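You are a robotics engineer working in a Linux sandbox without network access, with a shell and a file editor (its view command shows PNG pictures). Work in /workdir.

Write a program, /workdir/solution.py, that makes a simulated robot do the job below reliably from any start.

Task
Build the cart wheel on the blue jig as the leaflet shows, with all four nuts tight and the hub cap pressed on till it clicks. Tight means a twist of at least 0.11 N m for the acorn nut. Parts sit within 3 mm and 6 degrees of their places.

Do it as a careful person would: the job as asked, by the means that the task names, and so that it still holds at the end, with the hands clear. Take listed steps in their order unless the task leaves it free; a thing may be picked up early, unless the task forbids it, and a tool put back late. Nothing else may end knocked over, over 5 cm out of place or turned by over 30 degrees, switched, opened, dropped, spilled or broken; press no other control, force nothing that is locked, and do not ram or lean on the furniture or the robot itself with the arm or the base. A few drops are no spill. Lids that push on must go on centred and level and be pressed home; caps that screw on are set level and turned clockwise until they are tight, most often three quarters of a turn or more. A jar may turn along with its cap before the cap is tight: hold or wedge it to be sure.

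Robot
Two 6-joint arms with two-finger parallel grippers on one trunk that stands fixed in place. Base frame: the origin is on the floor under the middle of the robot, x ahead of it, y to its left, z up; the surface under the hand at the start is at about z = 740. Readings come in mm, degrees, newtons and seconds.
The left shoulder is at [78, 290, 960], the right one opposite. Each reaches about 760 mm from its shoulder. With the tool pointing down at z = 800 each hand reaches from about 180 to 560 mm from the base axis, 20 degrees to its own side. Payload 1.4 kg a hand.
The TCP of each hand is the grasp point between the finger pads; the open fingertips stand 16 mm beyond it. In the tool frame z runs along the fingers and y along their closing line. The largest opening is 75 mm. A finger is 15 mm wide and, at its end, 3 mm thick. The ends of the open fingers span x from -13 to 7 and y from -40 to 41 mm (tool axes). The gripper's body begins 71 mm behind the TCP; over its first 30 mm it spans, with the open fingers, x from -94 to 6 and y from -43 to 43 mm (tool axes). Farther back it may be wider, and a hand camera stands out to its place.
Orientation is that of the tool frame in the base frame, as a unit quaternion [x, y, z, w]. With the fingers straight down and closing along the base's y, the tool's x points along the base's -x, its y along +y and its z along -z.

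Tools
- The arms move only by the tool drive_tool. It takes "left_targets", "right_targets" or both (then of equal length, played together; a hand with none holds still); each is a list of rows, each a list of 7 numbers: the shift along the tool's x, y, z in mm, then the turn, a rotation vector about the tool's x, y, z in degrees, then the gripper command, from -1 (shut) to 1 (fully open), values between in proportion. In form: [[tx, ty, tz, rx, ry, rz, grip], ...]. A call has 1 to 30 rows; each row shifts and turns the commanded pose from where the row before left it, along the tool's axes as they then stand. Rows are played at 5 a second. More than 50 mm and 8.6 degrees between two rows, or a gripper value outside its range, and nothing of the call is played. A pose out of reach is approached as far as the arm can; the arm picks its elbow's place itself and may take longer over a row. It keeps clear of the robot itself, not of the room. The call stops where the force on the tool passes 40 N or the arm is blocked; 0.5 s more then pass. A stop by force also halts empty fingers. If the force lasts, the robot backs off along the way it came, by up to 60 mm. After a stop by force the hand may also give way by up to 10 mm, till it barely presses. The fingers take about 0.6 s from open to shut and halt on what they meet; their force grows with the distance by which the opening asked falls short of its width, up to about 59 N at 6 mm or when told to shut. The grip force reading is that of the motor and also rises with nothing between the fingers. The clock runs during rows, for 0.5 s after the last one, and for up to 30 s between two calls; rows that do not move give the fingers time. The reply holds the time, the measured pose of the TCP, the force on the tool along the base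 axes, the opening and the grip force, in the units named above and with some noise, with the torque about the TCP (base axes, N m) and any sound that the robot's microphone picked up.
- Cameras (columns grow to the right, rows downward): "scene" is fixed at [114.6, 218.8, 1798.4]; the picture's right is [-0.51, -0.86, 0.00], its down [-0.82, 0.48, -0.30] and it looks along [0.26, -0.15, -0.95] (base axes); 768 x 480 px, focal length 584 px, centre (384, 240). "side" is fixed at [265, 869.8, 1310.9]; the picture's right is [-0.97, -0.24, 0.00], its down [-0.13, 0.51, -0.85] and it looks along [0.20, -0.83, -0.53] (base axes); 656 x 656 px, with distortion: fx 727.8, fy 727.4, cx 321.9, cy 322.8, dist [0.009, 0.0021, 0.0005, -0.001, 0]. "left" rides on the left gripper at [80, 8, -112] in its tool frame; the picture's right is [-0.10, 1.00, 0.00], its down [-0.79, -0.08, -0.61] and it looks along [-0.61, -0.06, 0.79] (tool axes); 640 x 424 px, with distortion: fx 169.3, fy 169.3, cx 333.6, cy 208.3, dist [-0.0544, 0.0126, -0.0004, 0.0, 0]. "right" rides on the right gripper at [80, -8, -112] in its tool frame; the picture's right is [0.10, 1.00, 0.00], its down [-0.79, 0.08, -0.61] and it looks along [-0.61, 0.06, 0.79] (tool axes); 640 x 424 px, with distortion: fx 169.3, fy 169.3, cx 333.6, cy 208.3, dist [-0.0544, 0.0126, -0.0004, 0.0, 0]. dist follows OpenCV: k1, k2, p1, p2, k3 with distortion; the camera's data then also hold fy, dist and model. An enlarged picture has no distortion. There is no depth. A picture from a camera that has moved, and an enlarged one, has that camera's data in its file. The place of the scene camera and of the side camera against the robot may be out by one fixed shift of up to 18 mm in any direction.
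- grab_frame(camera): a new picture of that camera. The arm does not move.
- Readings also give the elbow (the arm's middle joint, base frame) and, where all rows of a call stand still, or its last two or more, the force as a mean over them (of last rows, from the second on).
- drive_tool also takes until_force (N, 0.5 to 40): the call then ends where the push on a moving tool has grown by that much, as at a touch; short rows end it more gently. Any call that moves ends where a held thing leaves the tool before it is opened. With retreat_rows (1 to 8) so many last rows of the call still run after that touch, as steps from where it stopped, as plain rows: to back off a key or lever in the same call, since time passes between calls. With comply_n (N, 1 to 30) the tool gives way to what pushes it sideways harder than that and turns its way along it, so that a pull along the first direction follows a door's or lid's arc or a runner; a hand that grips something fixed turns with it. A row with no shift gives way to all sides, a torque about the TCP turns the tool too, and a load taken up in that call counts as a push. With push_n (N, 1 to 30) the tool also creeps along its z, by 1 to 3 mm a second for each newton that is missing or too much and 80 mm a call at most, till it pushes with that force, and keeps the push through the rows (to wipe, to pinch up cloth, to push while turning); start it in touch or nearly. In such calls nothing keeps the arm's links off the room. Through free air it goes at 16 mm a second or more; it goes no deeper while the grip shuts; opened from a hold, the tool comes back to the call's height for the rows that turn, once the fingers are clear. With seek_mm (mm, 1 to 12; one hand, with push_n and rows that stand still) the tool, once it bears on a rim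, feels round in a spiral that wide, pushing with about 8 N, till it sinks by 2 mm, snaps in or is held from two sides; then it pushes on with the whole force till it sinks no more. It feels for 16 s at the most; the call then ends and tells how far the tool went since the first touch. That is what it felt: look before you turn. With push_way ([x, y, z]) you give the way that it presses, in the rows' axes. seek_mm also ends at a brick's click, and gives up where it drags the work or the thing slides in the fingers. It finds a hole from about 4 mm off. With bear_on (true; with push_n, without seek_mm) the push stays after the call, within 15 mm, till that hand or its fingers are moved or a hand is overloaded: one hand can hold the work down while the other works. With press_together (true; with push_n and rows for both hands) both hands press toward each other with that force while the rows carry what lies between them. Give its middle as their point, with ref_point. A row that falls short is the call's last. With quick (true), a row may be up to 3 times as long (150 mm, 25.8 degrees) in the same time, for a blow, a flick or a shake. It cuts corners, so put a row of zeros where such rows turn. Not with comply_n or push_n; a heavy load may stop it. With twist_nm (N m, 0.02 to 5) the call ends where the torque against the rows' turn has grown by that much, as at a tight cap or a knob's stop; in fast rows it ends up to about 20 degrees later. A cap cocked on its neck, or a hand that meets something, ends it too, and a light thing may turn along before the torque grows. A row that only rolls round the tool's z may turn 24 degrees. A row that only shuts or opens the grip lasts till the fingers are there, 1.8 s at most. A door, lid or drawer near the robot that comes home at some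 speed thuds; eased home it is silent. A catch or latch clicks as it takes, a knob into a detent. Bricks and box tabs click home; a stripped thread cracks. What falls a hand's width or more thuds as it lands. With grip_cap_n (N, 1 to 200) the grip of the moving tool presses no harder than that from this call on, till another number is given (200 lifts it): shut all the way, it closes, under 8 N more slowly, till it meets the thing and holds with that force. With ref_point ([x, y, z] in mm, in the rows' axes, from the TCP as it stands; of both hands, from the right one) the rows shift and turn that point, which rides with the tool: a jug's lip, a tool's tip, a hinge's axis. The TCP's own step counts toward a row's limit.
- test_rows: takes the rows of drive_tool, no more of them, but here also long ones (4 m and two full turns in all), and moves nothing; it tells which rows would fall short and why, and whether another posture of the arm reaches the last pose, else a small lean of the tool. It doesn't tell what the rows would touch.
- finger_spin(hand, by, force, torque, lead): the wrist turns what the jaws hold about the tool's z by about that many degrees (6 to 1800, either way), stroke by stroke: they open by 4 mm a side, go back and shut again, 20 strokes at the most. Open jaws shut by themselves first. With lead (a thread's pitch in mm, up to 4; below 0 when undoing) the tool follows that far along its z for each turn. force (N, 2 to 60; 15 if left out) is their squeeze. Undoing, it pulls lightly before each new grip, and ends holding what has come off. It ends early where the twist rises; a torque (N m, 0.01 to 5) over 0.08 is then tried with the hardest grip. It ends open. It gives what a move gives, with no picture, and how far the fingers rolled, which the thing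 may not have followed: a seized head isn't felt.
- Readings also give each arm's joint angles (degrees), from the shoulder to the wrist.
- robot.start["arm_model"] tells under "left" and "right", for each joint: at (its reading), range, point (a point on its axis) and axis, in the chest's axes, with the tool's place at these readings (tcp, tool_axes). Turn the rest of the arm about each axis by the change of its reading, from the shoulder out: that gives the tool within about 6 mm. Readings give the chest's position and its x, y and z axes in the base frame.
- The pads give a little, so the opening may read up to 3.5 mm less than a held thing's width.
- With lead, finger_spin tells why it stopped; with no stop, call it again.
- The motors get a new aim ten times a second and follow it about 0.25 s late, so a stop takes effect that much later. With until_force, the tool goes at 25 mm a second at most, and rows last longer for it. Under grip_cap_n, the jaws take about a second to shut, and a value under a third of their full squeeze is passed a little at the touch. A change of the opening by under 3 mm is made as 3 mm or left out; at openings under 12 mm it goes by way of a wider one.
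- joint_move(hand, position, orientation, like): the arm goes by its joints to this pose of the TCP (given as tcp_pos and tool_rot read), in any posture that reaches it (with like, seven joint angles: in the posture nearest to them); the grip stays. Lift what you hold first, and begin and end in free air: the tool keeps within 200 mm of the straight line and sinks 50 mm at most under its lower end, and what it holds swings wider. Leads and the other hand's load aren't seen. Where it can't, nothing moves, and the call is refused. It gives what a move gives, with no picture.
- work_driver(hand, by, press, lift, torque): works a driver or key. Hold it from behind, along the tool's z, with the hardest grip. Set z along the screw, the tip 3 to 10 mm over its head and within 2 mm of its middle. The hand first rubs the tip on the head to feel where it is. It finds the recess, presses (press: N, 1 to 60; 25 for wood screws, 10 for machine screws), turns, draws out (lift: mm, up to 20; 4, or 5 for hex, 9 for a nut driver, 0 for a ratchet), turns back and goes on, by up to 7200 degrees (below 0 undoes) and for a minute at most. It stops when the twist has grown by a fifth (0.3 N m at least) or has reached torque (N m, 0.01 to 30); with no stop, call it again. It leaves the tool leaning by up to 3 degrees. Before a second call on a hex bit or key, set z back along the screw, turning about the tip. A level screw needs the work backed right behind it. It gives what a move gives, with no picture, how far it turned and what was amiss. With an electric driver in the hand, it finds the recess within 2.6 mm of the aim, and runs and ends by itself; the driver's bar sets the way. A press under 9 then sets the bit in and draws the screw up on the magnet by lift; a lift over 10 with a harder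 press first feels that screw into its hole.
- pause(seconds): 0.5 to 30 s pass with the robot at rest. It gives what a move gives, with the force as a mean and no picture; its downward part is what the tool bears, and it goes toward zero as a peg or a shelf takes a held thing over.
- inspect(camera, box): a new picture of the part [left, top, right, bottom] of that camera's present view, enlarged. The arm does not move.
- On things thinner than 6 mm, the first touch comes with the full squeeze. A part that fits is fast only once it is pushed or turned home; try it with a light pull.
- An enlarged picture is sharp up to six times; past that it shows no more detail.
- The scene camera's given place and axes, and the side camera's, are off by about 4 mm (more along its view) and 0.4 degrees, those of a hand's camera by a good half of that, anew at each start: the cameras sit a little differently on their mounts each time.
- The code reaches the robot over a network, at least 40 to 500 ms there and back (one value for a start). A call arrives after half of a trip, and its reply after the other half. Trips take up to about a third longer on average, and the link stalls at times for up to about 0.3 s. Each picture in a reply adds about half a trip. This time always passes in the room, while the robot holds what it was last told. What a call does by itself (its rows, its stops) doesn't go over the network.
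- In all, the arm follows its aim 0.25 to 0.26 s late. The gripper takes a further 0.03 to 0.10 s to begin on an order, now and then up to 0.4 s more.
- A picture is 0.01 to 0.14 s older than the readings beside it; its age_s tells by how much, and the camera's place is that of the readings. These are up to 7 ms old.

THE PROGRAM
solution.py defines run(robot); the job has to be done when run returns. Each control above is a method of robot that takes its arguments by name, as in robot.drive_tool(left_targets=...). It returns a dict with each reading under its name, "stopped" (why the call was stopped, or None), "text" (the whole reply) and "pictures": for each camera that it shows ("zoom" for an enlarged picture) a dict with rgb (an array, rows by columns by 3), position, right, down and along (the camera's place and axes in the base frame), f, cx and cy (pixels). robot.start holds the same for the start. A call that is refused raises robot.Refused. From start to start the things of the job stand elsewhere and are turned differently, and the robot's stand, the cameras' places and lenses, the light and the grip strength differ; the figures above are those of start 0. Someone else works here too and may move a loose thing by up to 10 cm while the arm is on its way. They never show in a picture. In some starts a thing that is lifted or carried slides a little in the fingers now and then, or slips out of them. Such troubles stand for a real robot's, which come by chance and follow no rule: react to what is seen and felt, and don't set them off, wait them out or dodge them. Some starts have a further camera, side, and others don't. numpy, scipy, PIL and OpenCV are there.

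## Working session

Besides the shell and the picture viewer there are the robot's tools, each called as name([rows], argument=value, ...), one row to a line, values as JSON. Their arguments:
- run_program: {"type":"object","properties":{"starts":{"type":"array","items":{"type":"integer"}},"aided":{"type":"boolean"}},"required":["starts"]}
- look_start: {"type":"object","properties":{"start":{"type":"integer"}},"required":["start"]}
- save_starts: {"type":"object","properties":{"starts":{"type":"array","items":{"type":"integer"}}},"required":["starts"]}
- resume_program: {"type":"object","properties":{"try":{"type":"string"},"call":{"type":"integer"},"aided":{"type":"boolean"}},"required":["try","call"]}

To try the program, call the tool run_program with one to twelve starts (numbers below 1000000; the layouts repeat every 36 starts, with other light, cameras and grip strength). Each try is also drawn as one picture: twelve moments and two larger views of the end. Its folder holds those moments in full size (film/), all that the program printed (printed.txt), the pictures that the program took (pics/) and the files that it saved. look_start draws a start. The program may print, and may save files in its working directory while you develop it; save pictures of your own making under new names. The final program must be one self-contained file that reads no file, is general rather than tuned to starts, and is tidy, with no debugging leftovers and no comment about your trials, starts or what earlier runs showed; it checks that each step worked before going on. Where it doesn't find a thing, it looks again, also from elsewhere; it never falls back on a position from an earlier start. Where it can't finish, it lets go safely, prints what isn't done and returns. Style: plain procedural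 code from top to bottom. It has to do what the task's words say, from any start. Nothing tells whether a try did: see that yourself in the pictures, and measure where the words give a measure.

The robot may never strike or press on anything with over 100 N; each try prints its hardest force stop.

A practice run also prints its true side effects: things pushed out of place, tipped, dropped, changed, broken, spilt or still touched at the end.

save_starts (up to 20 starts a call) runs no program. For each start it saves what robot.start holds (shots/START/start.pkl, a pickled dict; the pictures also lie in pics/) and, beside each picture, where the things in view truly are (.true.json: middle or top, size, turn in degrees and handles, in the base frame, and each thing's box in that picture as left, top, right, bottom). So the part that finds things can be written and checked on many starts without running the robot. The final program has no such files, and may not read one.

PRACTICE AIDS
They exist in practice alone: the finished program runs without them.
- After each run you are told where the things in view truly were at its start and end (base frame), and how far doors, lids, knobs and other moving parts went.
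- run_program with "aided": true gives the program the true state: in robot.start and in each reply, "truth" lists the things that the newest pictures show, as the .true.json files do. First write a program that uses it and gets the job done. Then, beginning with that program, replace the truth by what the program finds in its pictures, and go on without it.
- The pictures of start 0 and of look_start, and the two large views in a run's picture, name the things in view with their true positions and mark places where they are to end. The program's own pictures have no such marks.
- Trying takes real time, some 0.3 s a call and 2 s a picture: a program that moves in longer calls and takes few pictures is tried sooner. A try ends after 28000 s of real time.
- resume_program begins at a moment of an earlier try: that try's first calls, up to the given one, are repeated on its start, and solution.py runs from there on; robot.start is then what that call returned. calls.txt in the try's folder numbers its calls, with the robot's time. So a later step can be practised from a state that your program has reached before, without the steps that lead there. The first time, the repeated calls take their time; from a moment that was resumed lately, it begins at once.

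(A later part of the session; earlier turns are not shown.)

```bash
cd /workdir; cat src/p3_vision.py src/p4_shapes.py
```

```text
# ---------------------------------------------------------------- seeing

def camera_frame(picture):
    u, _, v = np.linalg.svd(np.array([picture['right'], picture['down'], picture['along']]).T)
    return pose(u @ v, picture['position'])


def pixels(view, points):
    """Array positions of points given in the camera's frame."""
    return points[..., :2] / np.maximum(points[..., 2:], 1.0) * view['f'] + view['centre']


def look(hand, point, span):
    """An enlarged picture, about span wide at the point; None if the point is out of sight."""
    arm = arms[hand]
    lens = arm['lens']
    seen = apply(inv(hand_pose(hand) @ arm['mount']), point)
    ray = seen[:2] / max(seen[2], 1.0)
    r2 = min(ray @ ray, 4.0)
    middle = ray * (1 + lens['k'][0] * r2 + lens['k'][1] * r2 ** 2) * lens['f'] + lens['centre']
    if not ((middle > 0) & (middle < lens['size'])).all():
        return None
    half = lens['size'] / 2 * np.clip(span * lens['f'] * norm(seen) / seen[2] ** 2 / lens['size'][0], 1 / 6, 0.99)
    middle = np.clip(middle, half, lens['size'] - half)
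    return picture_of(hand, [int(v) for v in (*(middle - half), *(middle + half))])


def picture_of(hand, box):
    arm = arms[hand]
    picture = world['robot'].inspect(camera=hand, box=box)['pictures']['zoom']
    return {'hand': hand, 'pose': hand_pose(hand), 'mount': arm['mount'], 'width': arm['width'], 'slopes': {},
            'rgb': picture['rgb'], 'f': picture['f'], 'centre': np.array([picture['cx'], picture['cy']]) - 0.5}


def eye_of(view):
    return view['pose'] @ view['mount']


def in_picture(view, spots, border=3):
    return ((spots > border) & (spots < np.array(view['rgb'].shape[1::-1]) - 1 - border)).all(-1)


def sample(image, spots):
    spots = spots.astype('f4')
    return cv2.remap(image, spots[..., 0], spots[..., 1], cv2.INTER_LINEAR)


def slopes(view, blur):
    if blur not in view['slopes']:
        image = cv2.GaussianBlur(np.sqrt(view['rgb'].astype('f4') + 8) * 16, (0, 0), blur)
        view['slopes'][blur] = (cv2.Sobel(image, -1, 1, 0, scale=blur / 8), cv2.Sobel(image, -1, 0, 1, scale=blur / 8))
    return view['slopes'][blur]


def contrast(view, blur, spots, normals):
    """Strength of the picture's edges at the spots, as far as they run square to the normals."""
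    gx, gy = (sample(image, spots) for image in slopes(view, blur))
    nx, ny = normals[..., :1].astype('f4'), normals[..., 1:].astype('f4')
    return np.maximum(norm(gx * nx + gy * ny, axis=-1) - 0.7 * norm(gy * nx - gx * ny, axis=-1), 0)


def outline(shape, eye, spacing):
    """Points and tangents along a shape's edges, seen from the eye (all in the shape's frame)."""
    points, tangents = [], []
    for x, y, r, z in shape['rings']:
        n = int(np.clip(2 * np.pi * r / spacing, 10, 120))
        a = (np.arange(n) + 0.5) * 2 * np.pi / n
        points.append(np.c_[x + r * np.cos(a), y + r * np.sin(a), np.full(n, z)])
        tangents.append(np.c_[-np.sin(a), np.cos(a), np.zeros(n)])
    for x, y, *profile in shape['profiles']:
        (r, z), (dr, dz) = np.transpose(profile[:-1]), np.diff(profile, axis=0).T
        n = int(np.clip(2 * np.pi * r.mean() / spacing, 10, 120))
        a = (np.arange(n)[:, None] + 0.5) * 2 * np.pi / n
        facing = ((eye[0] - x) * np.cos(a) + (eye[1] - y) * np.sin(a) - r) * dz - (eye[2] - z) * dr > 0
        turn, corner = np.nonzero(facing[:, 1:] != facing[:, :-1])
        a, r, z = a[turn, 0], r[corner + 1], z[corner + 1]
        points.append(np.c_[x + r * np.cos(a), y + r * np.sin(a), z])
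        tangents.append(np.c_[-np.sin(a), np.cos(a), np.zeros(len(a))])
    lines = list(shape['lines'])
    for x, y, r, low, high in shape['sides']:
        towards = np.arctan2(eye[1] - y, eye[0] - x)
        aside = np.arccos(min(1, r / np.hypot(eye[0] - x, eye[1] - y)))
        for a in (towards - aside, towards + aside):
            lines.append([np.array([x + r * np.cos(a), y + r * np.sin(a), z]) for z in (low, high)])
    for x, y, z, r in shape['balls']:
        away = np.array([x, y, z]) - eye
        right = unit(np.cross(away, [0, 0, 1]))
        up = unit(np.cross(right, away))
        a = np.linspace(0.2, np.pi - 0.2, int(np.clip(np.pi * r / spacing, 5, 30)))[:, None]
        points.append([x, y, z] + r * (np.cos(a) * right + np.sin(a) * up))
        tangents.append(np.cos(a) * up - np.sin(a) * right)
    for a, b in lines:
        n = int(np.clip(norm(b - a) / spacing, 2, 24))
        points.append(a + (np.arange(n)[:, None] + 1) / (n + 1) * (b - a))
        tangents.append(np.tile(unit(b - a), (n, 1)))
    return np.vstack(points), np.vstack(tangents)


def hidden(points, eye, shape, margin):
    """Which points the shape, grown by the margin, hides from the eye (all in the shape's frame)."""
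    way = eye - points + 1e-7
    out = np.zeros(len(points), bool)
    if shape['tubes']:
        x, y, inner, outer, low, high = np.array(shape['tubes'], float).T
        ox, oy, dx, dy, dz = points[:, :1] - x, points[:, 1:2] - y, way[:, :1], way[:, 1:2], way[:, 2:]
        flat = dx ** 2 + dy ** 2
        middle = -(ox * dx + oy * dy) / flat
        nearest = ox ** 2 + oy ** 2 - middle ** 2 * flat
        half = np.sqrt(np.maximum((outer + margin) ** 2 - nearest, 0) / flat)
        a, b = (low - margin - points[:, 2:]) / dz, (high + margin - points[:, 2:]) / dz
        enter = np.maximum(np.maximum(np.minimum(a, b), middle - half), 0)
        leave = np.minimum(np.minimum(np.maximum(a, b), middle + half), 1)
        farthest = nearest + flat * np.maximum((enter - middle) ** 2, (leave - middle) ** 2)
        out |= ((leave > enter) & ((inner == 0) | (farthest > (inner - margin) ** 2))).any(1)
    for planes in shape['hulls']:
        rate = way @ planes[:, :3].T
        cross = (margin - planes[:, 3] - points @ planes[:, :3].T) / rate
        out |= np.where(rate > 0, cross, 1).min(1) > np.where(rate < 0, cross, 0).max(1)
    return out


def place_of(thing, views=()):
    """A thing's pose. That of a held thing is kept against its hand."""
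    if not thing['holder']:
        return thing['pose']
    own = [view['pose'] for view in views if view['hand'] == thing['holder']]
    return (own[0] if own else hand_pose(thing['holder'])) @ thing['pose']


def visible_edges(view, thing, views, screens, spacing=7):
    """World points, pixel places and pixel normals of the edges of a thing that the view shows."""
    eye, place = eye_of(view), place_of(thing, views)
    local_eye = apply(inv(place), eye[:3, 3])
    points, tangents = outline(thing['shape'], local_eye, spacing * norm(local_eye) / view['f'])
    shown = ~hidden(points, local_eye, thing['shape'], -0.2)
    points, tangents = apply(place, points[shown]), tangents[shown] @ place[:3, :3].T
    seen = apply(inv(eye), points)
    spots = pixels(view, seen)
    shown = in_picture(view, spots) & (seen[:, 2] > 20)
    for other in screens:
        if other is not thing and shown.any():
            back = inv(place_of(other, views))
            shown[shown] = ~hidden(apply(back, points[shown]), apply(back, eye[:3, 3]), other['shape'],
                                   other['shape']['margin'])
    along = unit(pixels(view, seen + 0.05 * tangents @ eye[:3, :3]) - spots)[shown]
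    return points[shown], spots[shown], np.c_[-along[:, 1], along[:, 0]]


def nearest_edges(view, spots, normals, reach):
    """Distance along each normal to the likeliest edge, and how sure that edge is."""
    steps = np.arange(-2 * reach - 2, 2 * reach + 3) / 2
    blur = 1.0 if reach < 5 else 1.5 if reach < 10 else 2.5
    g = contrast(view, blur, spots[:, None] + steps[:, None] * normals[:, None], normals[:, None])
    peak = (g[:, 1:-1] >= g[:, 2:]) & (g[:, 1:-1] > g[:, :-2])
    score = peak * np.minimum(g[:, 1:-1], 10) * np.exp(-0.85 * (steps[1:-1] / reach) ** 2)
    rows, best = np.arange(len(g)), score.argmax(1) + 1
    before, top, after = g[rows, best - 1], g[rows, best], g[rows, best + 1]
    distance = steps[best] + 0.25 * np.clip((before - after) / (before - 2 * top + after - 1e-9), -1, 1)
    return distance, np.clip(top / 2.2 - 0.6, 0, 1) * peak.any(1)


def pose_rows(frame, points, pull):
    """Change of the pixel distances for a small twist of the frame that carries the points."""
    pull = pull @ frame[:3, :3]
    return np.hstack([pull, np.cross(apply(inv(frame), points), pull) * RAD])


def fit(views, things, free, screens=(), reaches=(10, 6, 3, 2, 2)):
    """Lays the things' edges on those of the views.

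    free lists (view or thing, six spreads): these poses are corrected in place. Each thing and each view is told
    as 'match' which share of its edges was found, and as 'count' how many were in sight.
    """
    before = [item['pose'].copy() for item, _ in free]
    spreads = block_diag(*(np.diag(spread) if np.ndim(spread) == 1 else spread for _, spread in free))
    firm = inv(spreads @ spreads.T + 1e-6 * np.eye(len(spreads)))
    screens = [*things, *screens, *(fingers_of(view) for view in views)]
    for reach in reaches:
        found = []
        for view, thing in itertools.product(views, things):
            others = [s for s in screens if not (s['kind'] == thing['kind'] == 'fingers')]
            points, spots, normals = visible_edges(view, thing, views, others)
            if not len(points):
                continue
            eye = eye_of(view)
            seen = apply(inv(eye), points)
            pull = np.c_[normals, -(normals * seen[:, :2]).sum(1) / seen[:, 2]] * view['f'] / seen[:, 2:]
            pull = pull @ eye[:3, :3].T
            rows = np.zeros((len(points), len(firm)))
            for k, (item, _) in enumerate(free):
                if item is thing:
                    rows[:, 6 * k:6 * k + 6] = pose_rows(place_of(thing, views), points, pull)
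                elif 'hand' in item:
                    sign = int(item['hand'] == thing['holder']) - int(item is view)
                    rows[:, 6 * k:6 * k + 6] = sign * pose_rows(item['pose'], points, pull)
            found.append((rows, *nearest_edges(view, spots, normals, reach), np.tile([id(view), id(thing)], (len(points), 1))))
        if not found:
            break
        rows, distance, sure, owners = (np.concatenate(column) for column in zip(*found))
        back = -np.concatenate([untwist(inv(start) @ item['pose']) for start, (item, _) in zip(before, free)])
        step, scale = np.zeros(len(firm)), max(reach / 3, 0.8)
        for _ in range(6):
            weight = 0.3 * sure / (1 + ((distance - rows @ step) / scale) ** 2) ** 2 / scale ** 2
            step = np.linalg.solve(rows.T @ (rows * weight[:, None]) + firm, rows.T @ (weight * distance) + firm @ back)
        for k, (item, _) in enumerate(free):
            item['pose'] = item['pose'] @ twist(step[6 * k:6 * k + 6])
    for item in (*views, *things):
        good = (sure * (abs(distance - rows @ step) < 1.3))[(owners == id(item)).any(1)] if found else []
        item['count'], item['match'] = len(good), float(np.sum(good) / max(len(good), 8))


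def sweep(views, things, shifts, screens=(), blur=2.0):
    """How well the things' edges show in the views for each of the shifts (world axes)."""
    total, count = np.zeros(len(shifts)), 0
    screens = [*things, *screens, *(fingers_of(view) for view in views if things[0]['kind'] != 'fingers')]
    for view in views:
        edges = [visible_edges(view, thing, views, screens) for thing in things]
        points, _, normals = (np.vstack(column) for column in zip(*edges))
        keep = np.linspace(0, len(points) - 1, min(len(points), 90)).astype(int)
        count += len(keep)
        back = inv(eye_of(view))
        for first in range(0, len(shifts) if len(keep) else 0, 2000):
            spots = pixels(view, apply(back, points[keep]) + shifts[first:first + 2000, None] @ back[:3, :3].T)
            total[first:first + 2000] += np.minimum(contrast(view, blur, spots, normals[keep]) / 6, 1).sum(1)
    return total / max(count, 12)


def grid(*axes):
    """Shifts on a grid; each axis is (direction, reach, step)."""
    ranges = [np.arange(-int(reach / step), int(reach / step) + 1) * step for _, reach, step in axes]
    return np.stack(np.meshgrid(*ranges), -1).reshape(-1, len(axes)) @ np.array([way for way, _, _ in axes], float)


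def level_grid(reach, step):
    return grid(((1, 0, 0), reach, step), ((0, 1, 0), reach, step))


def across_grid(view, point, reach, step):
    """Shifts square to the ray from the view's eye to the point."""
    ray = unit(point - eye_of(view)[:3, 3])
    right = unit(np.cross(ray, eye_of(view)[:3, 1]))
    return grid((right, reach, step), (np.cross(ray, right), reach, step))


def best_shift(views, things, shifts, screens=(), blur=2.0):
    scores = sweep(views, things, shifts, screens, blur) - 0.04 * norm(shifts, axis=1) / norm(shifts, axis=1).max()
    return shift(*shifts[scores.argmax()]), scores.max()


def on_plane(view, spots, height):
    """Where the rays through the spots meet the level plane at that height."""
    eye = eye_of(view)
    spots = np.atleast_2d(spots)
    rays = np.c_[(spots - view['centre']) / view['f'], np.ones(len(spots))] @ eye[:3, :3].T
    return eye[:3, 3] + rays * (height - eye[2, 3]) / np.minimum(rays[:, 2:], -0.05)


# ---------------------------------------------------------------- the shapes

def shape(rings=(), sides=(), tubes=(), balls=(), lines=(), hulls=(), profiles=(), margin=0.5):
    """Edges and bodies. Rings are (r, z), sides (r, low, high), tubes (inner, outer, low, high), balls (z, r);
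    a profile is a chain of (r, z) along a turned surface, of which only the outline shows."""
    def centred(items):
        return [(0, 0, *item) for item in items]
    return {'rings': centred(rings), 'sides': centred(sides), 'tubes': centred(tubes), 'balls': centred(balls),
            'lines': list(lines), 'hulls': [ConvexHull(corners).equations for corners in hulls],
            'profiles': centred(profiles), 'margin': margin}


def merged(*shapes):
    out = {key: [item for one in shapes for item in one[key]] for key in shapes[0] if key != 'margin'}
    return {**out, 'margin': shapes[0]['margin']}


def moved(one, x, y):
    out = {key: [(item[0] + x, item[1] + y, *item[2:]) for item in one[key]]
           for key in ('rings', 'sides', 'tubes', 'balls', 'profiles')}
    out['lines'] = [(a + [x, y, 0], b + [x, y, 0]) for a, b in one['lines']]
    out['hulls'] = [np.c_[p[:, :3], p[:, 3] - p[:, :2] @ [x, y]] for p in one['hulls']]
    return {**out, 'margin': one['margin']}


def corners(count, across, z, turn=0.0):
    a = (turn + (np.arange(count) + 0.5) * 360 / count) * RAD
    r = across / 2 / np.cos(np.pi / count)
    return np.c_[r * np.cos(a), r * np.sin(a), np.full(count, z)]


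def loop(points):
    return [(points[i - 1], points[i]) for i in range(len(points))]


def hexagon(across, low, high):
    """A six-sided prism with its flats towards x."""
    foot, top = corners(6, across, low), corners(6, across, high)
    return shape(lines=loop(foot) + loop(top) + list(zip(foot, top)), hulls=[np.vstack([foot, top])])


def bore(r, low, high):
    return [(r + 1, high), (r, high), (r, low), (r + 1, low)]


def at_studs(one):
    return merged(*(moved(one, x, y) for x, y in STUDS))


STUDS = [(x, y) for x in (28.28, -28.28) for y in (-28.28, 28.28)]
POST_TOP, PIN_TOP = 40.5, 72.3
PLATE = corners(4, 170, 10.0)
DISH = [(55, 0.4), (61.7, 0.4), (62.65, 1.4), (62.65, 13.25), (69.7, 13.25), (69.9, 14.6), (69.3, 15.4), (60.8, 15.4),
        (59.3, 12.8), (59.3, 3)]
WASHER = [(4.8, 3), (4.4, 2.6), (4.4, 0.4), (4.8, 0), (9.07, 0), (9.47, 0.4), (9.47, 2.6), (9.07, 3)]
SEAL = [(10, 0), (15.1, 0), (16.06, 1), (16.06, 6.8), (15.1, 7.8), (7.2, 7.8), (6.37, 6.9), (6.37, 0)]
CAP = [(10, 0), (19.9, 0), (20.3, 0.4), (20.3, 27.7), (19.5, 30.7), (5, 30.7)]
SHOULDER = [(101.3, 32.2), (98.9, 34.9), (92, 39.9), (65.1, 41.5), (62.9, 39.2)]

SHAPES = {
    'jig': merged(
        shape(rings=[(4.1, PIN_TOP), (10, 12.8)], sides=[(5.9, 13, 70)], tubes=[(0, 5.9, 0, 71)],
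              lines=loop(PLATE) + loop(corners(4, 170, 1.0)), hulls=[np.vstack([PLATE, corners(4, 170, 0.0)])]),
        at_studs(shape(rings=[(12.03, POST_TOP)], sides=[(12.03, 10, POST_TOP)], tubes=[(7.3, 12.03, 0, POST_TOP)],
                       lines=loop(corners(6, 13.55, POST_TOP, 30)))),
        *(moved(shape(lines=loop(corners(6, 10, 13.8))), x, y) for x in (72, -72) for y in (72, -72))),
    'bolt': merged(hexagon(13.05, 0.75, 5.3), shape(rings=[(2.95, 22.2)], sides=[(3.95, 6, 20)], tubes=[(0, 3.85, 0, 20.5)])),
    'lower bearing': shape(rings=[(16.47, 0.3), (11.77, 12), (8.47, 12), (7.04, 12)], sides=[(13.85, 4, 11)],
                           tubes=[(6.2, 14, 0, 11.2), (6.2, 16.3, 0.6, 2)]),
    'upper bearing': shape(rings=[(14, 0.7), (16.55, 11.5), (11.8, 12), (8.55, 12), (6.7, 12)], sides=[(14, 1, 9)],
                           tubes=[(6.2, 14, 0.7, 11.2), (6.2, 16.5, 10.3, 11.5)]),
    'spacer': shape(rings=[(9.3, 1.2), (9.3, 28), (6.15, 28.1)], sides=[(9.3, 2, 27)], tubes=[(6.15, 9.3, 1.2, 28)]),
    'red rim half': merged(
        shape(rings=[(70, 1.9), (62.4, 32.5), (14.05, 52.7)], sides=[(16.5, 36, 51)],
              tubes=[(60, 69.5, 0, 1.9), (14.05, 62.4, 0, 32.5), (14.05, 16.5, 0, 52)]),
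        at_studs(shape(rings=[(4.75, 33.5)]))),
    'tyre': shape(profiles=[SHOULDER + [(r, 42 - z) for r, z in SHOULDER[::-1]] + SHOULDER[:2]],
                  tubes=[(63, 101, 10, 32), (63, 91, 2.8, 39.2), (65.3, 72, 1, 41)]),
    'white rim half': merged(
        shape(rings=[(17.5, 3)], profiles=[DISH, bore(17.5, 0, 3)],
              tubes=[(17.7, 62, -0.6, -0.4), (59.6, 62.4, 1.2, 13), (60.4, 62.4, 12, 14.5), (60.9, 69.6, 13.4, 15.2)]),
        at_studs(shape(rings=[(4.75, 3)], profiles=[bore(4.75, 0, 3)]))),
    'washer': shape(profiles=[WASHER + WASHER[:2]], sides=[(9.47, 0, 3)], tubes=[(4.6, 9.3, 0.3, 2.7)]),
    'nut': merged(hexagon(14.15, 0, 16), shape(balls=[(16.2, 6.5)], tubes=[(0, 5.5, 0, 20)])),
    'seal': shape(profiles=[SEAL], rings=[(16.06, 6.9)], sides=[(16.06, 1, 6.8)], tubes=[(6.5, 15.9, 0.8, 7)]),
    'cap': shape(profiles=[CAP], sides=[(20.3, 1, 26.7)], tubes=[(0, 20, 0.4, 27.7), (0, 19.3, 1, 30.6)]),
}
BUILT_SHAPES = {
    'white rim half': merged(shape(rings=[(17.5, 3)], profiles=[DISH],
                                   tubes=[(17.7, 62, 0, 2.8), *(tube[2:] for tube in SHAPES['white rim half']['tubes'][1:])]),
                             at_studs(shape(rings=[(4.75, 3)]))),
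}

# One finger in the hand's frame, y counted from its pad: the tip, the part behind it, and its edges in the picture.
CORNER = np.array([4.0, 0, 16.8])
KNUCKLE = [[4.4, 0, -10.2], [4.4, 7.6, -10.2], [-30.5, 0, -10.2], [-29, 7.6, -10.2]]
FINGER = [np.array([[4, 0, 16.9], [4.6, 2.5, 16.9], [-7.6, 0, 16.4], [-7.6, 2.5, 16.4], *KNUCKLE]),
          np.array([*KNUCKLE, [5, 0, -58], [5, 27, -52], [-70, 0, -58], [-66, 27, -52]])]
FINGER_EDGE = np.array([[4.67, 12.16, -22], [4.34, 7.56, -10.24], [4.6, 2.45, 16.93], [3.44, 0, 16.93],
                        [-7.57, -0.04, 16.44], [-28.56, 0.35, -8]])
PALM = np.array(list(itertools.product((-94, 8), (-50, 50), (-71, -190))), float)


def thing_of(kind, place, holder=None):
    return {'kind': kind, 'shape': SHAPES[kind], 'pose': place, 'holder': holder}


def both_fingers(points, width):
    return [(points + [0, width / 2, 0]) * [1, s, 1] for s in (1, -1)]


def finger_shape(width):
    return shape(lines=[edge for points in both_fingers(FINGER_EDGE, width) for edge in loop(points)[1:]])


def fingers_of(view):
    if 'fingers' not in view:
        hulls = [points for part in FINGER for points in both_fingers(part, view['width'])]
        view['fingers'] = {'kind': 'fingers', 'holder': view['hand'], 'pose': np.eye(4),
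                           'shape': shape(hulls=[*hulls, PALM], margin=0.7)}
    return view['fingers']


def hand_points(hand, width):
    """Points all over the fingers, the palm and the camera."""
    camera = arms[hand]['mount']
    bodies = [*(points for part in FINGER for points in both_fingers(part, width)), PALM,
              apply(camera, list(itertools.product((-16, 16), (-16, 16), (-26, 6))))]
    return np.vstack([(body[:, None] + body)[np.triu_indices(8)] / 2 for body in bodies])


def clearance(points, things):
    """The least distance of the points from the things and the table."""
    least = points[:, 2].min() - TABLE
    for thing in things:
        if norm(points - thing['pose'][:3, 3], axis=1).min() > 150:
            continue
        local = apply(inv(thing['pose']), points)
        for x, y, inner, outer, low, high in thing['shape']['tubes']:
            r = np.hypot(local[:, 0] - x, local[:, 1] - y)
            gaps = [r - outer, (inner or -99) - r, low - local[:, 2], local[:, 2] - high]
            least = min(least, np.max(gaps, axis=0).min())
        for planes in thing['shape']['hulls']:
            least = min(least, (local @ planes[:, :3].T + planes[:, 3]).max(1).min())
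    return least
```

```bash
cd /workdir; cat src/p5_setup.py src/p6_survey.py src/dbg.py dev/steps.py
```

```text
# ---------------------------------------------------------------- getting to know the arms

def wake(robot):
    world.update(robot=robot, jig=None, loose=[], built=[], heard=[], rail=None)
    for hand in SIDE:
        picture, tool = robot.start['pictures'][hand], read_tool(robot.start, hand)
        q, mount = solve_joints(hand, tool), inv(tool) @ camera_frame(picture)
        arms[hand] = {'q': q, 'aim': q, 'side': np.zeros(6), 'play': np.zeros(6), 'opening': 75.0, 'held': None,
                      'lead': np.array([-FRICTION, FRICTION]), 'errors': np.zeros(len(ERROR_SIZES)),
                      'patch': np.eye(4), 'sightings': [], 'mount': mount,
                      'lens': {'f': picture['f'], 'k': picture.get('dist', (0, 0)),
                               'centre': np.array([picture['cx'], picture['cy']]),
                               'size': np.array(picture['rgb'].shape[1::-1])}}
    take_readings(robot.start)


def heading(hand, point):
    """The direction from the arm's foot to the point."""
    return np.arctan2(point[1] - 300 * SIDE[hand], point[0] - 60) / RAD


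def within_reach(hand, point, yaw, tilt):
    """A hand pose at the point, leaning by tilt or as much more as it takes to get there."""
    poses = [pose(pointing(yaw, t), point) for t in np.arange(tilt, 56, 3)]
    return next((p for p in poses if joint_room(hand, p) > 4), poses[-1])


def raised(hand, target):
    """The target, raised until the hand and what it holds pass over all that stands on the table."""
    held = arms[hand]['held']
    lowest = apply(target, hand_points(hand, 0))[:, 2].min()
    if held:
        lowest = min(lowest, (target @ held['pose'])[2, 3])
    return shift(z=max(TABLE + 105 - lowest, 0)) @ target


def travel(hand, target, opening=None):
    """Up, over and down to the target; the other hand makes room first."""
    gap = hand_pose(OTHER[hand])[:3, 3] - target[:3, 3]
    if -gap[1] * SIDE[hand] < 165 and norm(gap[:2]) < 330:
        park(OTHER[hand])
    arms[hand]['patch'] = np.eye(4)
    stops = [hand_pose(hand)]
    for stop in (raised(hand, stops[0]), raised(hand, target), target):
        if norm(untwist(inv(stops[-1]) @ stop)) > 4:
            stops.append(stop)
    move(hand, *(stops[1:] or [target]), opening=opening)


def park(hand):
    travel(hand, pose(pointing(0, 8), (330, 380 * SIDE[hand], TABLE + 190)))


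def blue_patch(view):
    """The outline of the largest blue area."""
    tone = tones(cv2.GaussianBlur(view['rgb'], (0, 0), 1.2)) - wood_tone(view)
    mask = cv2.morphologyEx((tone[..., 2] - tone[..., 1] > 0.66).astype('u1'), cv2.MORPH_OPEN, np.ones((3, 3)))
    contours = cv2.findContours(mask, cv2.RETR_EXTERNAL, cv2.CHAIN_APPROX_SIMPLE)[0]
    hulls = [cv2.convexHull(contour) for contour in contours]
    areas = [cv2.contourArea(on_plane(view, hull[:, 0], TABLE + 10)[:, :2].astype('f4')) for hull in hulls]
    fitting = [(cv2.contourArea(hull), i) for i, hull in enumerate(hulls) if 0.4 < areas[i] / 170 ** 2 < 2.2]
    return hulls[max(fitting)[1]] if fitting else None


def onto_blue(view, hull):
    """Corrects the view's pose until the jig's plate lies on the blue area."""
    rim = apply(world['jig']['pose'], np.vstack([np.linspace(a, b, 7)[1:-1] for a, b in loop(PLATE - [0, 0, 3])]))
    start, spread, step = view['pose'], np.array([15, 15, 10, 3, 3, 4]), np.zeros(6)

    def distances(six):
        spots = pixels(view, apply(inv(start @ twist(six) @ view['mount']), rim))
        return np.array([cv2.pointPolygonTest(hull, (float(u), float(v)), True) for u, v in spots]) / 3
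    for _ in range(12):
        miss = distances(step)
        rows = np.array([(distances(step + 0.1 * e) - miss) / 0.1 for e in np.eye(6)]).T
        weight = 1 / np.sqrt(1 + miss ** 2)
        step -= np.linalg.solve(rows.T @ (rows * weight[:, None]) + np.diag(spread ** -2.0),
                                rows.T @ (weight * miss) + step / spread ** 2)
    view['pose'] = start @ twist(step)


def find_jig():
    for hand, x, y in itertools.product(SIDE, (380, 440), (120, 0, 240)):
        spot = (x, y * SIDE[hand], TABLE + 230)
        travel(hand, within_reach(hand, spot, 0, 18))
        view = picture_of(hand, [110, 20, 530, 298])
        hull = blue_patch(view)
        if hull is not None:
            middle, sides, turn = cv2.minAreaRect(on_plane(view, hull[:, 0], TABLE + 7)[:, :2].astype('f4'))
            if 130 < min(sides) and max(sides) < 230:
                world['jig'] = thing_of('jig', pose(rz(wrap(turn, 90)), (*middle, TABLE)))
                return
    raise Trouble('the blue jig was not found')


def record(view):
    """Keeps the view's measured pose for the arm's error model."""
    arm = arms[view['hand']]
    arm['sightings'].append((arm['q'].copy(), arm['play'].copy(), inv(world['jig']['pose']) @ view['pose']))
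    fit_errors(view['hand'])


def measure_fingers(hand):
    """Finds where the camera truly sits against the fingers."""
    arm = arms[hand]
    for turn in (0, 15, -15, 30):
        move(hand, within_reach(hand, (360, (480 - 2 * abs(turn)) * SIDE[hand], TABLE + 140), turn, 5))
        view = look(hand, apply(hand_pose(hand), (-5, 0, 5)), 130)
        fingers = {'kind': 'fingers', 'holder': None, 'pose': view['pose'], 'shape': finger_shape(arm['width'])}
        for reach, step, blur in ((7, 0.7, 3.0), (2, 0.25, 2.0)):
            shifts = grid(*((way, reach, step) for way in np.eye(3)))
            fingers['pose'] = best_shift([view], [fingers], shifts, blur=blur)[0] @ fingers['pose']
        fit([view], [fingers], [(fingers, [3, 3, 3, 0.15, 0.15, 0.15])])
        dbg('fingers', hand, fingers['match'], untwist(inv(view['pose']) @ fingers['pose']))  #D
        if fingers['match'] > 0.85:
            arm['mount'] = inv(fingers['pose']) @ eye_of(view)
            return
    raise Trouble(f'the {hand} camera could not measure its fingers')


def align(view, things, point, reach, screens=()):
    """Shifts the view's pose square to its ray, so that the things' edges roughly meet the picture's."""
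    step = max(2.5 * apply(inv(eye_of(view)), point)[2] / view['f'], reach / 14)
    view['pose'] = inv(best_shift([view], things, across_grid(view, point, reach, step), screens, 2.5)[0]) @ view['pose']


def calibrate(hand):
    """Measures the hand's true pose against the jig in a round of postures."""
    jig, s, arm = world['jig'], SIDE[hand], arms[hand]
    postures = [(-130, 70, 200, 0, 18), (-90, 40, 140, -35, 28), (-50, 20, 130, 30, 35), (-170, -20, 130, 25, 15),
                (-190, 110, 120, -20, 10), (-130, 230, 160, -40, 15), (-70, 330, 170, -35, 20),
                (0, 220, 140, -15, 35), (-70, 60, 125, 5, 25)]
    for x, y, z, yaw, tilt in postures:
        spot = jig['pose'][:3, 3] + [x, y * s, z]
        travel(hand, within_reach(hand, spot, heading(hand, spot) + yaw * s, tilt))
        view = look(hand, apply(jig['pose'], (0, 0, 20)), 420 if len(arm['sightings']) < 2 else 300)
        if view is None:
            continue
        guess = view['pose']
        for by_colour in ((True,) if len(arm['sightings']) < 2 else (False, True)):
            view['pose'] = guess
            hull = blue_patch(view) if by_colour else None
            if hull is not None:
                onto_blue(view, hull)
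            align(view, [jig], jig['pose'][:3, 3], 9)
            fit([view], [jig], [(view, [8, 8, 8, 3, 3, 3])], reaches=(16, 10, 6, 3, 2, 2))
            dbg('cal', hand, by_colour, jig['match'], jig['count'], untwist(inv(guess) @ view['pose']))  #D
            if jig['match'] > 0.65 and jig['count'] > 120:
                record(view)
                break
    if len(arm['sightings']) < 5:
        raise Trouble(f'the {hand} camera could not measure the jig')


def get_ready():
    for hand in SIDE:
        park(hand)
        measure_fingers(hand)
    find_jig()
    for hand in SIDE:
        calibrate(hand)
        if hand == 'left':
            foot = twist(arms[hand]['errors'][:6] * [1, 1, 0, 0, 0, 1])
            world['jig']['pose'] = inv(foot) @ world['jig']['pose']
            arms[hand]['errors'][[0, 1, 5]] = 0
            fit_errors(hand)
        park(hand)


# ---------------------------------------------------------------- finding the parts

# how many there are, their colour, the height of their face, their radii, their turn of symmetry
Kind = namedtuple('Kind', 'count colour face inner outer symmetry')
KINDS = {
    'tyre': Kind(1, 'dark', 40, 68, 100, 0),
    'red rim half': Kind(1, 'red', 30, 0, 66, 90),
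    'white rim half': Kind(1, 'white', 10, 20, 68, 90),
    'cap': Kind(1, 'dark', 20, 0, 20, 0),
    'seal': Kind(1, 'orange', 7, 7, 16, 0),
    'lower bearing': Kind(1, 'metal', 10, 6, 16, 0),
    'upper bearing': Kind(1, 'metal', 10, 6, 16, 0),
    'spacer': Kind(1, 'yellow', 16, 0, 10, 0),
    'washer': Kind(4, 'yellow', 2, 0, 9, 0),
    'nut': Kind(4, 'metal', 12, 0, 7, 60),
    'bolt': Kind(4, 'metal', 10, 0, 7, 60),
}
LOOKOUTS = [(410, 230, 5), (410, 420, 5), (410, 50, 8), (540, 380, 22), (540, 170, 22), (330, 330, 0), (330, 110, 0),
            (480, 520, 15), (520, 20, 25)]
CELL = 2.0
RIDGE = 17.0    # height of the narrow rail that the washers lie on


def tones(rgb):
    """Brightness, redness and blueness, all as logarithms."""
    r, g, b = np.moveaxis(np.log(rgb.astype('f4') + 10), -1, 0)
    return np.stack([(r + g + b) / 3, r - g, b - g], -1)


def colour_share(tone, colour):
    """How much tones, taken against that of the wood, are of the colour (0 to 1)."""
    def above(value, level, width):
        return np.clip((value - level) / width + 0.5, 0, 1)
    light, red, blue = np.moveaxis(tone, -1, 0)
    grey = above(blue - red, 0.3, 0.2)
    return {'dark': grey * above(-light, 0.35, 0.3),
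            'white': grey * above(light, 0.1, 0.2),
            'metal': np.maximum(grey, above(-light, 0.8, 0.3)),
            'red': above(red, 0.25, 0.2) * above(blue, 0.1, 0.2),
            'orange': above(red, 0.15, 0.12) * above(-blue, 0.05, 0.15),
            'yellow': above(-blue, 0.2, 0.16),
            'wood': above(-abs(blue), -0.22, 0.1) * above(-abs(red), -0.14, 0.08)}[colour]


def wood_tone(view):
    tone = tones(view['rgb'][::4, ::4]).reshape(-1, 3)
    warm = (tone[:, 1] > 0.08) & (tone[:, 1] < 0.45) & (tone[:, 2] < -0.15)
    return np.median(tone[warm] if warm.sum() > 200 else tone, axis=0)


def silhouette_mask(view, things):
    """The parts of the picture that these things, the fingers and the palm cover."""
    mask = np.zeros(view['rgb'].shape[:2], 'u1')
    bodies = [apply(view['pose'], p) for part in FINGER for p in both_fingers(part, view['width'])]
    bodies.append(apply(view['pose'], PALM * [1, 1, 0] + [0, 0, -71]))
    for thing in things:
        if thing['kind'] == 'jig':
            bodies.append(apply(thing['pose'], np.vstack([PLATE, corners(4, 172, 0.0), corners(4, 80, 60.0)])))
        for x, y, _, outer, low, high in thing['shape']['tubes']:
            bodies.append(apply(thing['pose'], np.vstack([corners(16, 2 * outer + 5, z) for z in (low, high)]) + [x, y, 0]))
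    for body in bodies:
        seen = apply(inv(eye_of(view)), body)
        if seen[:, 2].min() > 10:
            cv2.fillConvexPoly(mask, cv2.convexHull(pixels(view, seen).astype('i4')), 1)
    return cv2.dilate(mask, np.ones((3, 3)))


def table_map(view, known):
    """The picture as a map of the table: the cells' places, tones against the wood, and which cells lie open to view."""
    eye, cells = eye_of(view), np.arange(-380, 380, CELL)
    ground = np.stack(np.meshgrid(cells + eye[0, 3] + 80, cells + eye[1, 3], [TABLE + 10], indexing='ij'), -1)[:, :, 0]
    spots = pixels(view, apply(inv(eye), ground))
    tone = sample(tones(cv2.GaussianBlur(view['rgb'], (0, 0), 0.7)), spots) - wood_tone(view)
    wood = (colour_share(tone, 'wood') > 0.5) & (tone[..., 0] > -0.55) & in_picture(view, spots)
    _, labels, stats, _ = cv2.connectedComponentsWithStats(cv2.morphologyEx(wood.astype('u1'), cv2.MORPH_OPEN, np.ones((7, 7))))
    table = np.zeros(wood.shape, 'u1')
    if len(stats) > 1:
        cv2.fillConvexPoly(table, cv2.convexHull(cv2.findNonZero((labels == 1 + stats[1:, 4].argmax()).astype('u1'))), 1)
    return ground, tone, table * (sample(silhouette_mask(view, known), spots) == 0).astype('f4')


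def on_ray(view, point, height):
    """Where the ray from the view's eye to the point is at that height over the table."""
    eye = eye_of(view)[:3, 3]
    return eye + (point - eye) * (eye[2] - TABLE - height) / (eye[2] - point[2])


def find_rail():
    """The row in which the washers lie, as a frame with its y along the row."""
    row = [thing['pose'][:3, 3] for thing in world['loose'] if thing['kind'] == 'washer']
    rails = [pose(rz(wrap(np.arctan2(a[0] - b[0], b[1] - a[1]) / RAD, 180)), a) for a, b in itertools.combinations(row, 2)]
    world['rail'] = min(rails, key=lambda rail: np.minimum(abs(apply(inv(rail), row)[:, 0]), 10).sum(), default=None)


def by_rail(point, distance):
    return world['rail'] is None or (abs(apply(inv(world['rail']), point)[:2]) < [distance, 150]).all()


def standing_at(view, spot, kind):
    """Where a part stands whose face the view shows in line with the spot."""
    face = KINDS[kind].face
    foot = RIDGE if kind == 'washer' and by_rail(on_ray(view, spot, RIDGE + face), 12) else 0
    return on_ray(view, spot, foot + face) - [0, 0, face]


def candidates(view, kind, known):
    """Places on the table where the picture has the kind's colour in about its size, best first."""
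    _, colour, face, inner, outer, _ = KINDS[kind]
    ground, tone, open_ground = table_map(view, known)
    radius = np.hypot(*np.meshgrid(*[np.arange(-int(outer / CELL) - 14, int(outer / CELL) + 15) * CELL] * 2))
    body, around = (radius >= inner) & (radius <= outer), (radius >= outer + 9) & (radius <= outer + 22)

    def mean(values, area, least):
        kernel = (area / area.sum()).astype('f4')
        return (cv2.filter2D((values * open_ground).astype('f4'), -1, kernel)
                / np.maximum(cv2.filter2D(open_ground, -1, kernel), least))
    share = colour_share(tone, colour)
    if colour == 'metal':
        usual = cv2.medianBlur(np.clip(128 + 64 * tone, 0, 255).astype('u1'), 2 * int(outer) + 1) / 64 - 2
        share = np.clip(norm((tone - usual) * [1, 2, 2], axis=-1) / 0.3 - 0.3, 0, 1)
    score = mean(share, body, 0.9) - 1.5 * mean(share, around, 0.5)
    score *= (mean(colour_share(tone, 'wood'), around, 0.3) > 0.55) & (norm(ground - ground.mean((0, 1)), axis=-1) < 260)
    score *= (ground[..., 0] > 270) & (abs(ground[..., 1]) < 630)
    peaks = (score > (0.2 if outer < 12 else 0.35)) & (score == cv2.dilate(score, np.ones((11, 11))))
    best = sorted(np.argwhere(peaks), key=lambda at: -score[at[0], at[1]])[:9]
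    return [standing_at(view, ground[i, j], kind) + [0, 0, face] for i, j in best]


def locate(views, thing, reach, screens=(), turn=None, rise=6):
    """Corrects the pose of an upright thing, which lies within reach, rise and turn of where it is thought to be."""
    size, symmetry = KINDS[thing['kind']].outer, KINDS[thing['kind']].symmetry
    turn = symmetry / 2 if turn is None else turn
    start, eye = thing['pose'], eye_of(views[0])
    ray = unit(start[:3, 3] - eye[:3, 3])
    depth = apply(inv(eye), start[:3, 3])[2]
    step, far = max(2.2 * depth / views[0]['f'], reach / 14), np.hypot(reach, rise)
    shifts = across_grid(views[0], start[:3, 3], far, step)[:, None] + grid((ray, far, step * depth / (size + 5)))
    slack = min(step * depth / (size + 5) / 2, far)
    shifts = shifts[(norm(shifts[..., :2], axis=-1) < reach + slack) & (abs(shifts[..., 2]) < rise + slack)]
    trials = []
    for yaw in np.arange(-turn, turn + 0.1, 4 if size > 50 else 10) if symmetry else [0]:
        thing['pose'] = start @ pose(rz(yaw))
        step_by, score = best_shift(views, [thing], shifts, screens)
        trials.append((score, step_by @ thing['pose']))
    thing['pose'] = max(trials, key=lambda trial: trial[0])[1]
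    fit(views, [thing], [(thing, [3, 3, rise / 2, 0.7, 0.7, 6 if symmetry else 0])], screens, reaches=(7, 4, 3, 2, 2))
    return thing['match']


def identify(hand, spot, like):
    """The part that best explains a picture of the spot, of those that look somewhat like that kind; and by how much."""
    like = KINDS[like]
    view, trials = look(hand, spot, 3.4 * like.outer + 30), [{'kind': None, 'match': 0}]
    for kind, own in KINDS.items():
        similar = own.colour == like.colour or {own.colour, like.colour} == {'orange', 'yellow'}
        if view and similar and 0.35 < own.outer / like.outer < 2.8:
            foot = standing_at(view, spot, kind)
            thing = thing_of(kind, shift(*foot))
            locate([view], thing, 8 + own.outer / 5, everything(), rise=8)
            trials.append({**thing, 'pose': stood(thing, [foot[2]])})
    dbg('identify', spot, [(t['kind'], round(t['match'], 2), t['count']) for t in trials[1:]])  #D
    best = max(trials, key=lambda thing: thing['match'])
    return best, best['match'] - max((thing['match'] for thing in trials if thing['kind'] != best['kind']), default=0)


def everything():
    return [world['jig'], *world['built'], *world['loose']]


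def missing():
    have = [thing['kind'] for thing in everything()] + [arm['held']['kind'] for arm in arms.values() if arm['held']]
    return [kind for kind in KINDS if have.count(kind) < KINDS[kind].count]


def is_new(spot):
    return all(norm(spot[:2] - thing['pose'][:2, 3]) > 14 for thing in world['loose'])


def stood(thing, levels):
    """The pose of a thing that has been measured, set upright on the nearest of these levels."""
    x, y, z = thing['pose'][:3, 3]
    return pose(rz(yaw_of(thing['pose'])), (x, y, min(levels, key=lambda level: abs(level - z))))


def note(thing):
    if thing['kind'] in missing() and is_new(thing['pose'][:3, 3]):
        world['loose'].append(thing)


def forget(thing):
    for things in ('loose', 'built'):
        world[things] = [other for other in world[things] if other is not thing]


def scan(hand, checked):
    """Adds the missing parts that the hand's camera sees from where it is. Doubtful ones get a closer look."""
    view, tried, doubts = picture_of(hand, [90, 0, 550, 305]), [], []
    for kind, (_, colour, _, _, outer, _) in KINDS.items():
        for spot in candidates(view, kind, everything()) if kind in missing() else []:
            untried = all(norm(spot[:2] - at) > 14 or was != (colour, outer) for at, was in tried)
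            if kind in missing() and is_new(spot) and untried:
                tried.append((spot[:2], (colour, outer)))
                thing, margin = identify(hand, spot, kind)
                if thing['match'] > (0.62 if outer < 50 else 0.5) and margin > 0.1:
                    note(thing)
                elif thing['match'] > 0.38:
                    doubts.append((thing['match'], spot, kind))
    for _, spot, kind in sorted(doubts, key=lambda doubt: -doubt[0]):
        above = np.array([spot[0] - 10, spot[1], TABLE + 95])
        target = within_reach(hand, above, heading(hand, above), 18)
        if kind in missing() and is_new(spot) and merit(hand, target, 75, everything()) > -30:
            if sum(norm(spot[:2] - at) < 14 for at in checked) < 2:
                checked.append(spot[:2])
                travel(hand, target, 75)
                thing, _ = identify(hand, spot, kind)
                if thing['match'] > 0.55:
                    note(thing)


def survey(near=None, wanted=None):
    """Looks over the table from one lookout after the other, until nothing wanted is missing."""
    spots = [(hand, np.array([x, y * SIDE[hand], TABLE + 225]), tilt) for x, y, tilt in LOOKOUTS for hand in SIDE]
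    if near is not None:
        spots.sort(key=lambda spot: norm(spot[1][:2] - near[:2]))
    checked = []
    for hand, spot, tilt in spots:
        if not any(kind == wanted or wanted is None for kind in missing()):
            return
        travel(hand, within_reach(hand, spot, 0, tilt), 75)
        scan(hand, checked)

# ---------------------------------------------------------------- DEV
import pickle, time, os, copy
np.set_printoptions(precision=2, suppress=True, linewidth=200)
DEV = dict(calls=0, pics=0, fits=0, t=0, log=open('log.txt', 'a', buffering=1), t0=time.time())
def dbg(*a):
    print(f"[{DEV['calls']}|{DEV['t']:.0f}s]", *[f'{x:.2f}' if isinstance(x, (float, np.floating)) else x for x in a], file=DEV['log'])
class Abort(Exception): pass
class Spy:
    def __init__(s, r): s.r = r; s.start = r.start; s.Refused = r.Refused
    def __getattr__(s, name):
        def call(**kw):
            if DEV['t'] > DEV.get('limit', 1e9): DEV['limit'] = 1e9; raise Abort()
            out = getattr(s.r, name)(**kw); DEV['calls'] += 1; DEV['t'] = out.get('time', DEV['t'])
            if name in ('inspect', 'grab_frame'): DEV['pics'] += 1
            else:
                DEV['reply'] = out
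                for l in out['text'].split('\n'):
                    if not l.startswith(('stops so far', 'time', 'left_', 'right_', 'chest', 'left joints', 'right joints')): dbg('   >>', l[:300])
            if 'truth' in out: DEV['truth'] = out['truth']
            return out
        return call
_picture_of, _fit = picture_of, fit
def picture_of(hand, box):
    v = _picture_of(hand, box); v['n'] = DEV['pics']; v['call'] = DEV['calls']; return v
def lite(x):
    if isinstance(x, dict) and 'rgb' in x: return {k: copy.deepcopy(v) for k, v in x.items() if k not in ('rgb', 'slopes', 'fingers')}
    return {k: copy.deepcopy(v) for k, v in x.items() if k != 'shape'}
def keep(tag, views, things=(), **more):
    with open('views.pkl', 'ab') as f:
        pickle.dump(dict(tag=tag, views=[lite(v) for v in views if v], things=[lite(t) for t in things], mounts={h: arms[h]['mount'] for h in arms}, **more), f)
def fit(views, things, free, screens=(), **kw):
    allt = [*things, *screens]; items = [*views, *allt]
    pre = [lite(x) for x in items]
    _fit(views, things, free, screens, **kw)
    DEV['fits'] += 1
    keep('fit', views, allt, n=len(things), pre=pre, free=[([x is i for x in items].index(True), s) for i, s in free], kw=kw, call=DEV['calls'], id=DEV['fits'])
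def checkpoint(name):
    w = {k: v for k, v in world.items() if k != 'robot'}
    pickle.dump((w, arms, DEV['calls']), open(f'state_{name}.pkl', 'wb')); dbg('CHECKPOINT', name, f"real {time.time()-DEV['t0']:.0f} cpu {time.process_time():.0f}")
def restore(robot, path):
    w, a, DEV['calls'] = pickle.load(open(path, 'rb')); world.update(w, robot=robot, heard=[]); arms.update(a)
    for t in [world['jig'], *world['loose'], *world['built'], *[x['held'] for x in arms.values() if x['held']]]: t['shape'] = SHAPES[t['kind']]
    world.setdefault('rail',None)
    for t in world['built']:
        if 'seat' in t: t['shape']=BUILT_SHAPES.get(t['kind'],t['shape'])
_enter=enter
def enter(part):
    if DROPS and part['kind']=='washer' and len(world['built'])==12 and not DEV.get('dropped') and int(world['jig']['pose'][0,3]*1000)%2:
        DEV['dropped']=1; h=part['holder']
        move(h,shift(*(world['jig']['pose'][:3,:3]@[-12,28,0]))@hand_pose(h),pace=6); dbg('DROP')
        set_fingers(h,30); raise Slip('dropped on purpose')
    _enter(part)
DROPS=1
def run(robot):
    if FROM: restore(Spy(robot),f'/workdir/runs/{FROM}.pkl')
    else:
        wake(Spy(robot)); get_ready(); checkpoint('cal')
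        survey(); dbg('missing',missing(),[(t['kind'][:3],*t['pose'][:2,3].round()) for t in world['loose']]); find_rail(); checkpoint('s'); fetch_washers(); dbg('washers',[t['pose'][:3,3].round() for t in world['loose'] if t['kind']=='washer']); checkpoint('0')
    try:
        for i in range(len(world['built']),UPTO):
            DEV['limit']=DEV['t']+(750 if LEAFLET[i][0]=='nut' else 550) if DEV['t'] else 1e9
            dbg('STEP',i,LEAFLET[i]);build_in(*LEAFLET[i]);checkpoint(str(i+1))
    except (Trouble,Abort) as e:
        DEV['limit']=1e9
        dbg('TROUBLE',e); print('TROUBLE',i,repr(e)); checkpoint('trouble')
        for h in SIDE: world['robot'].grab_frame(camera=h)
    clear_away()
```

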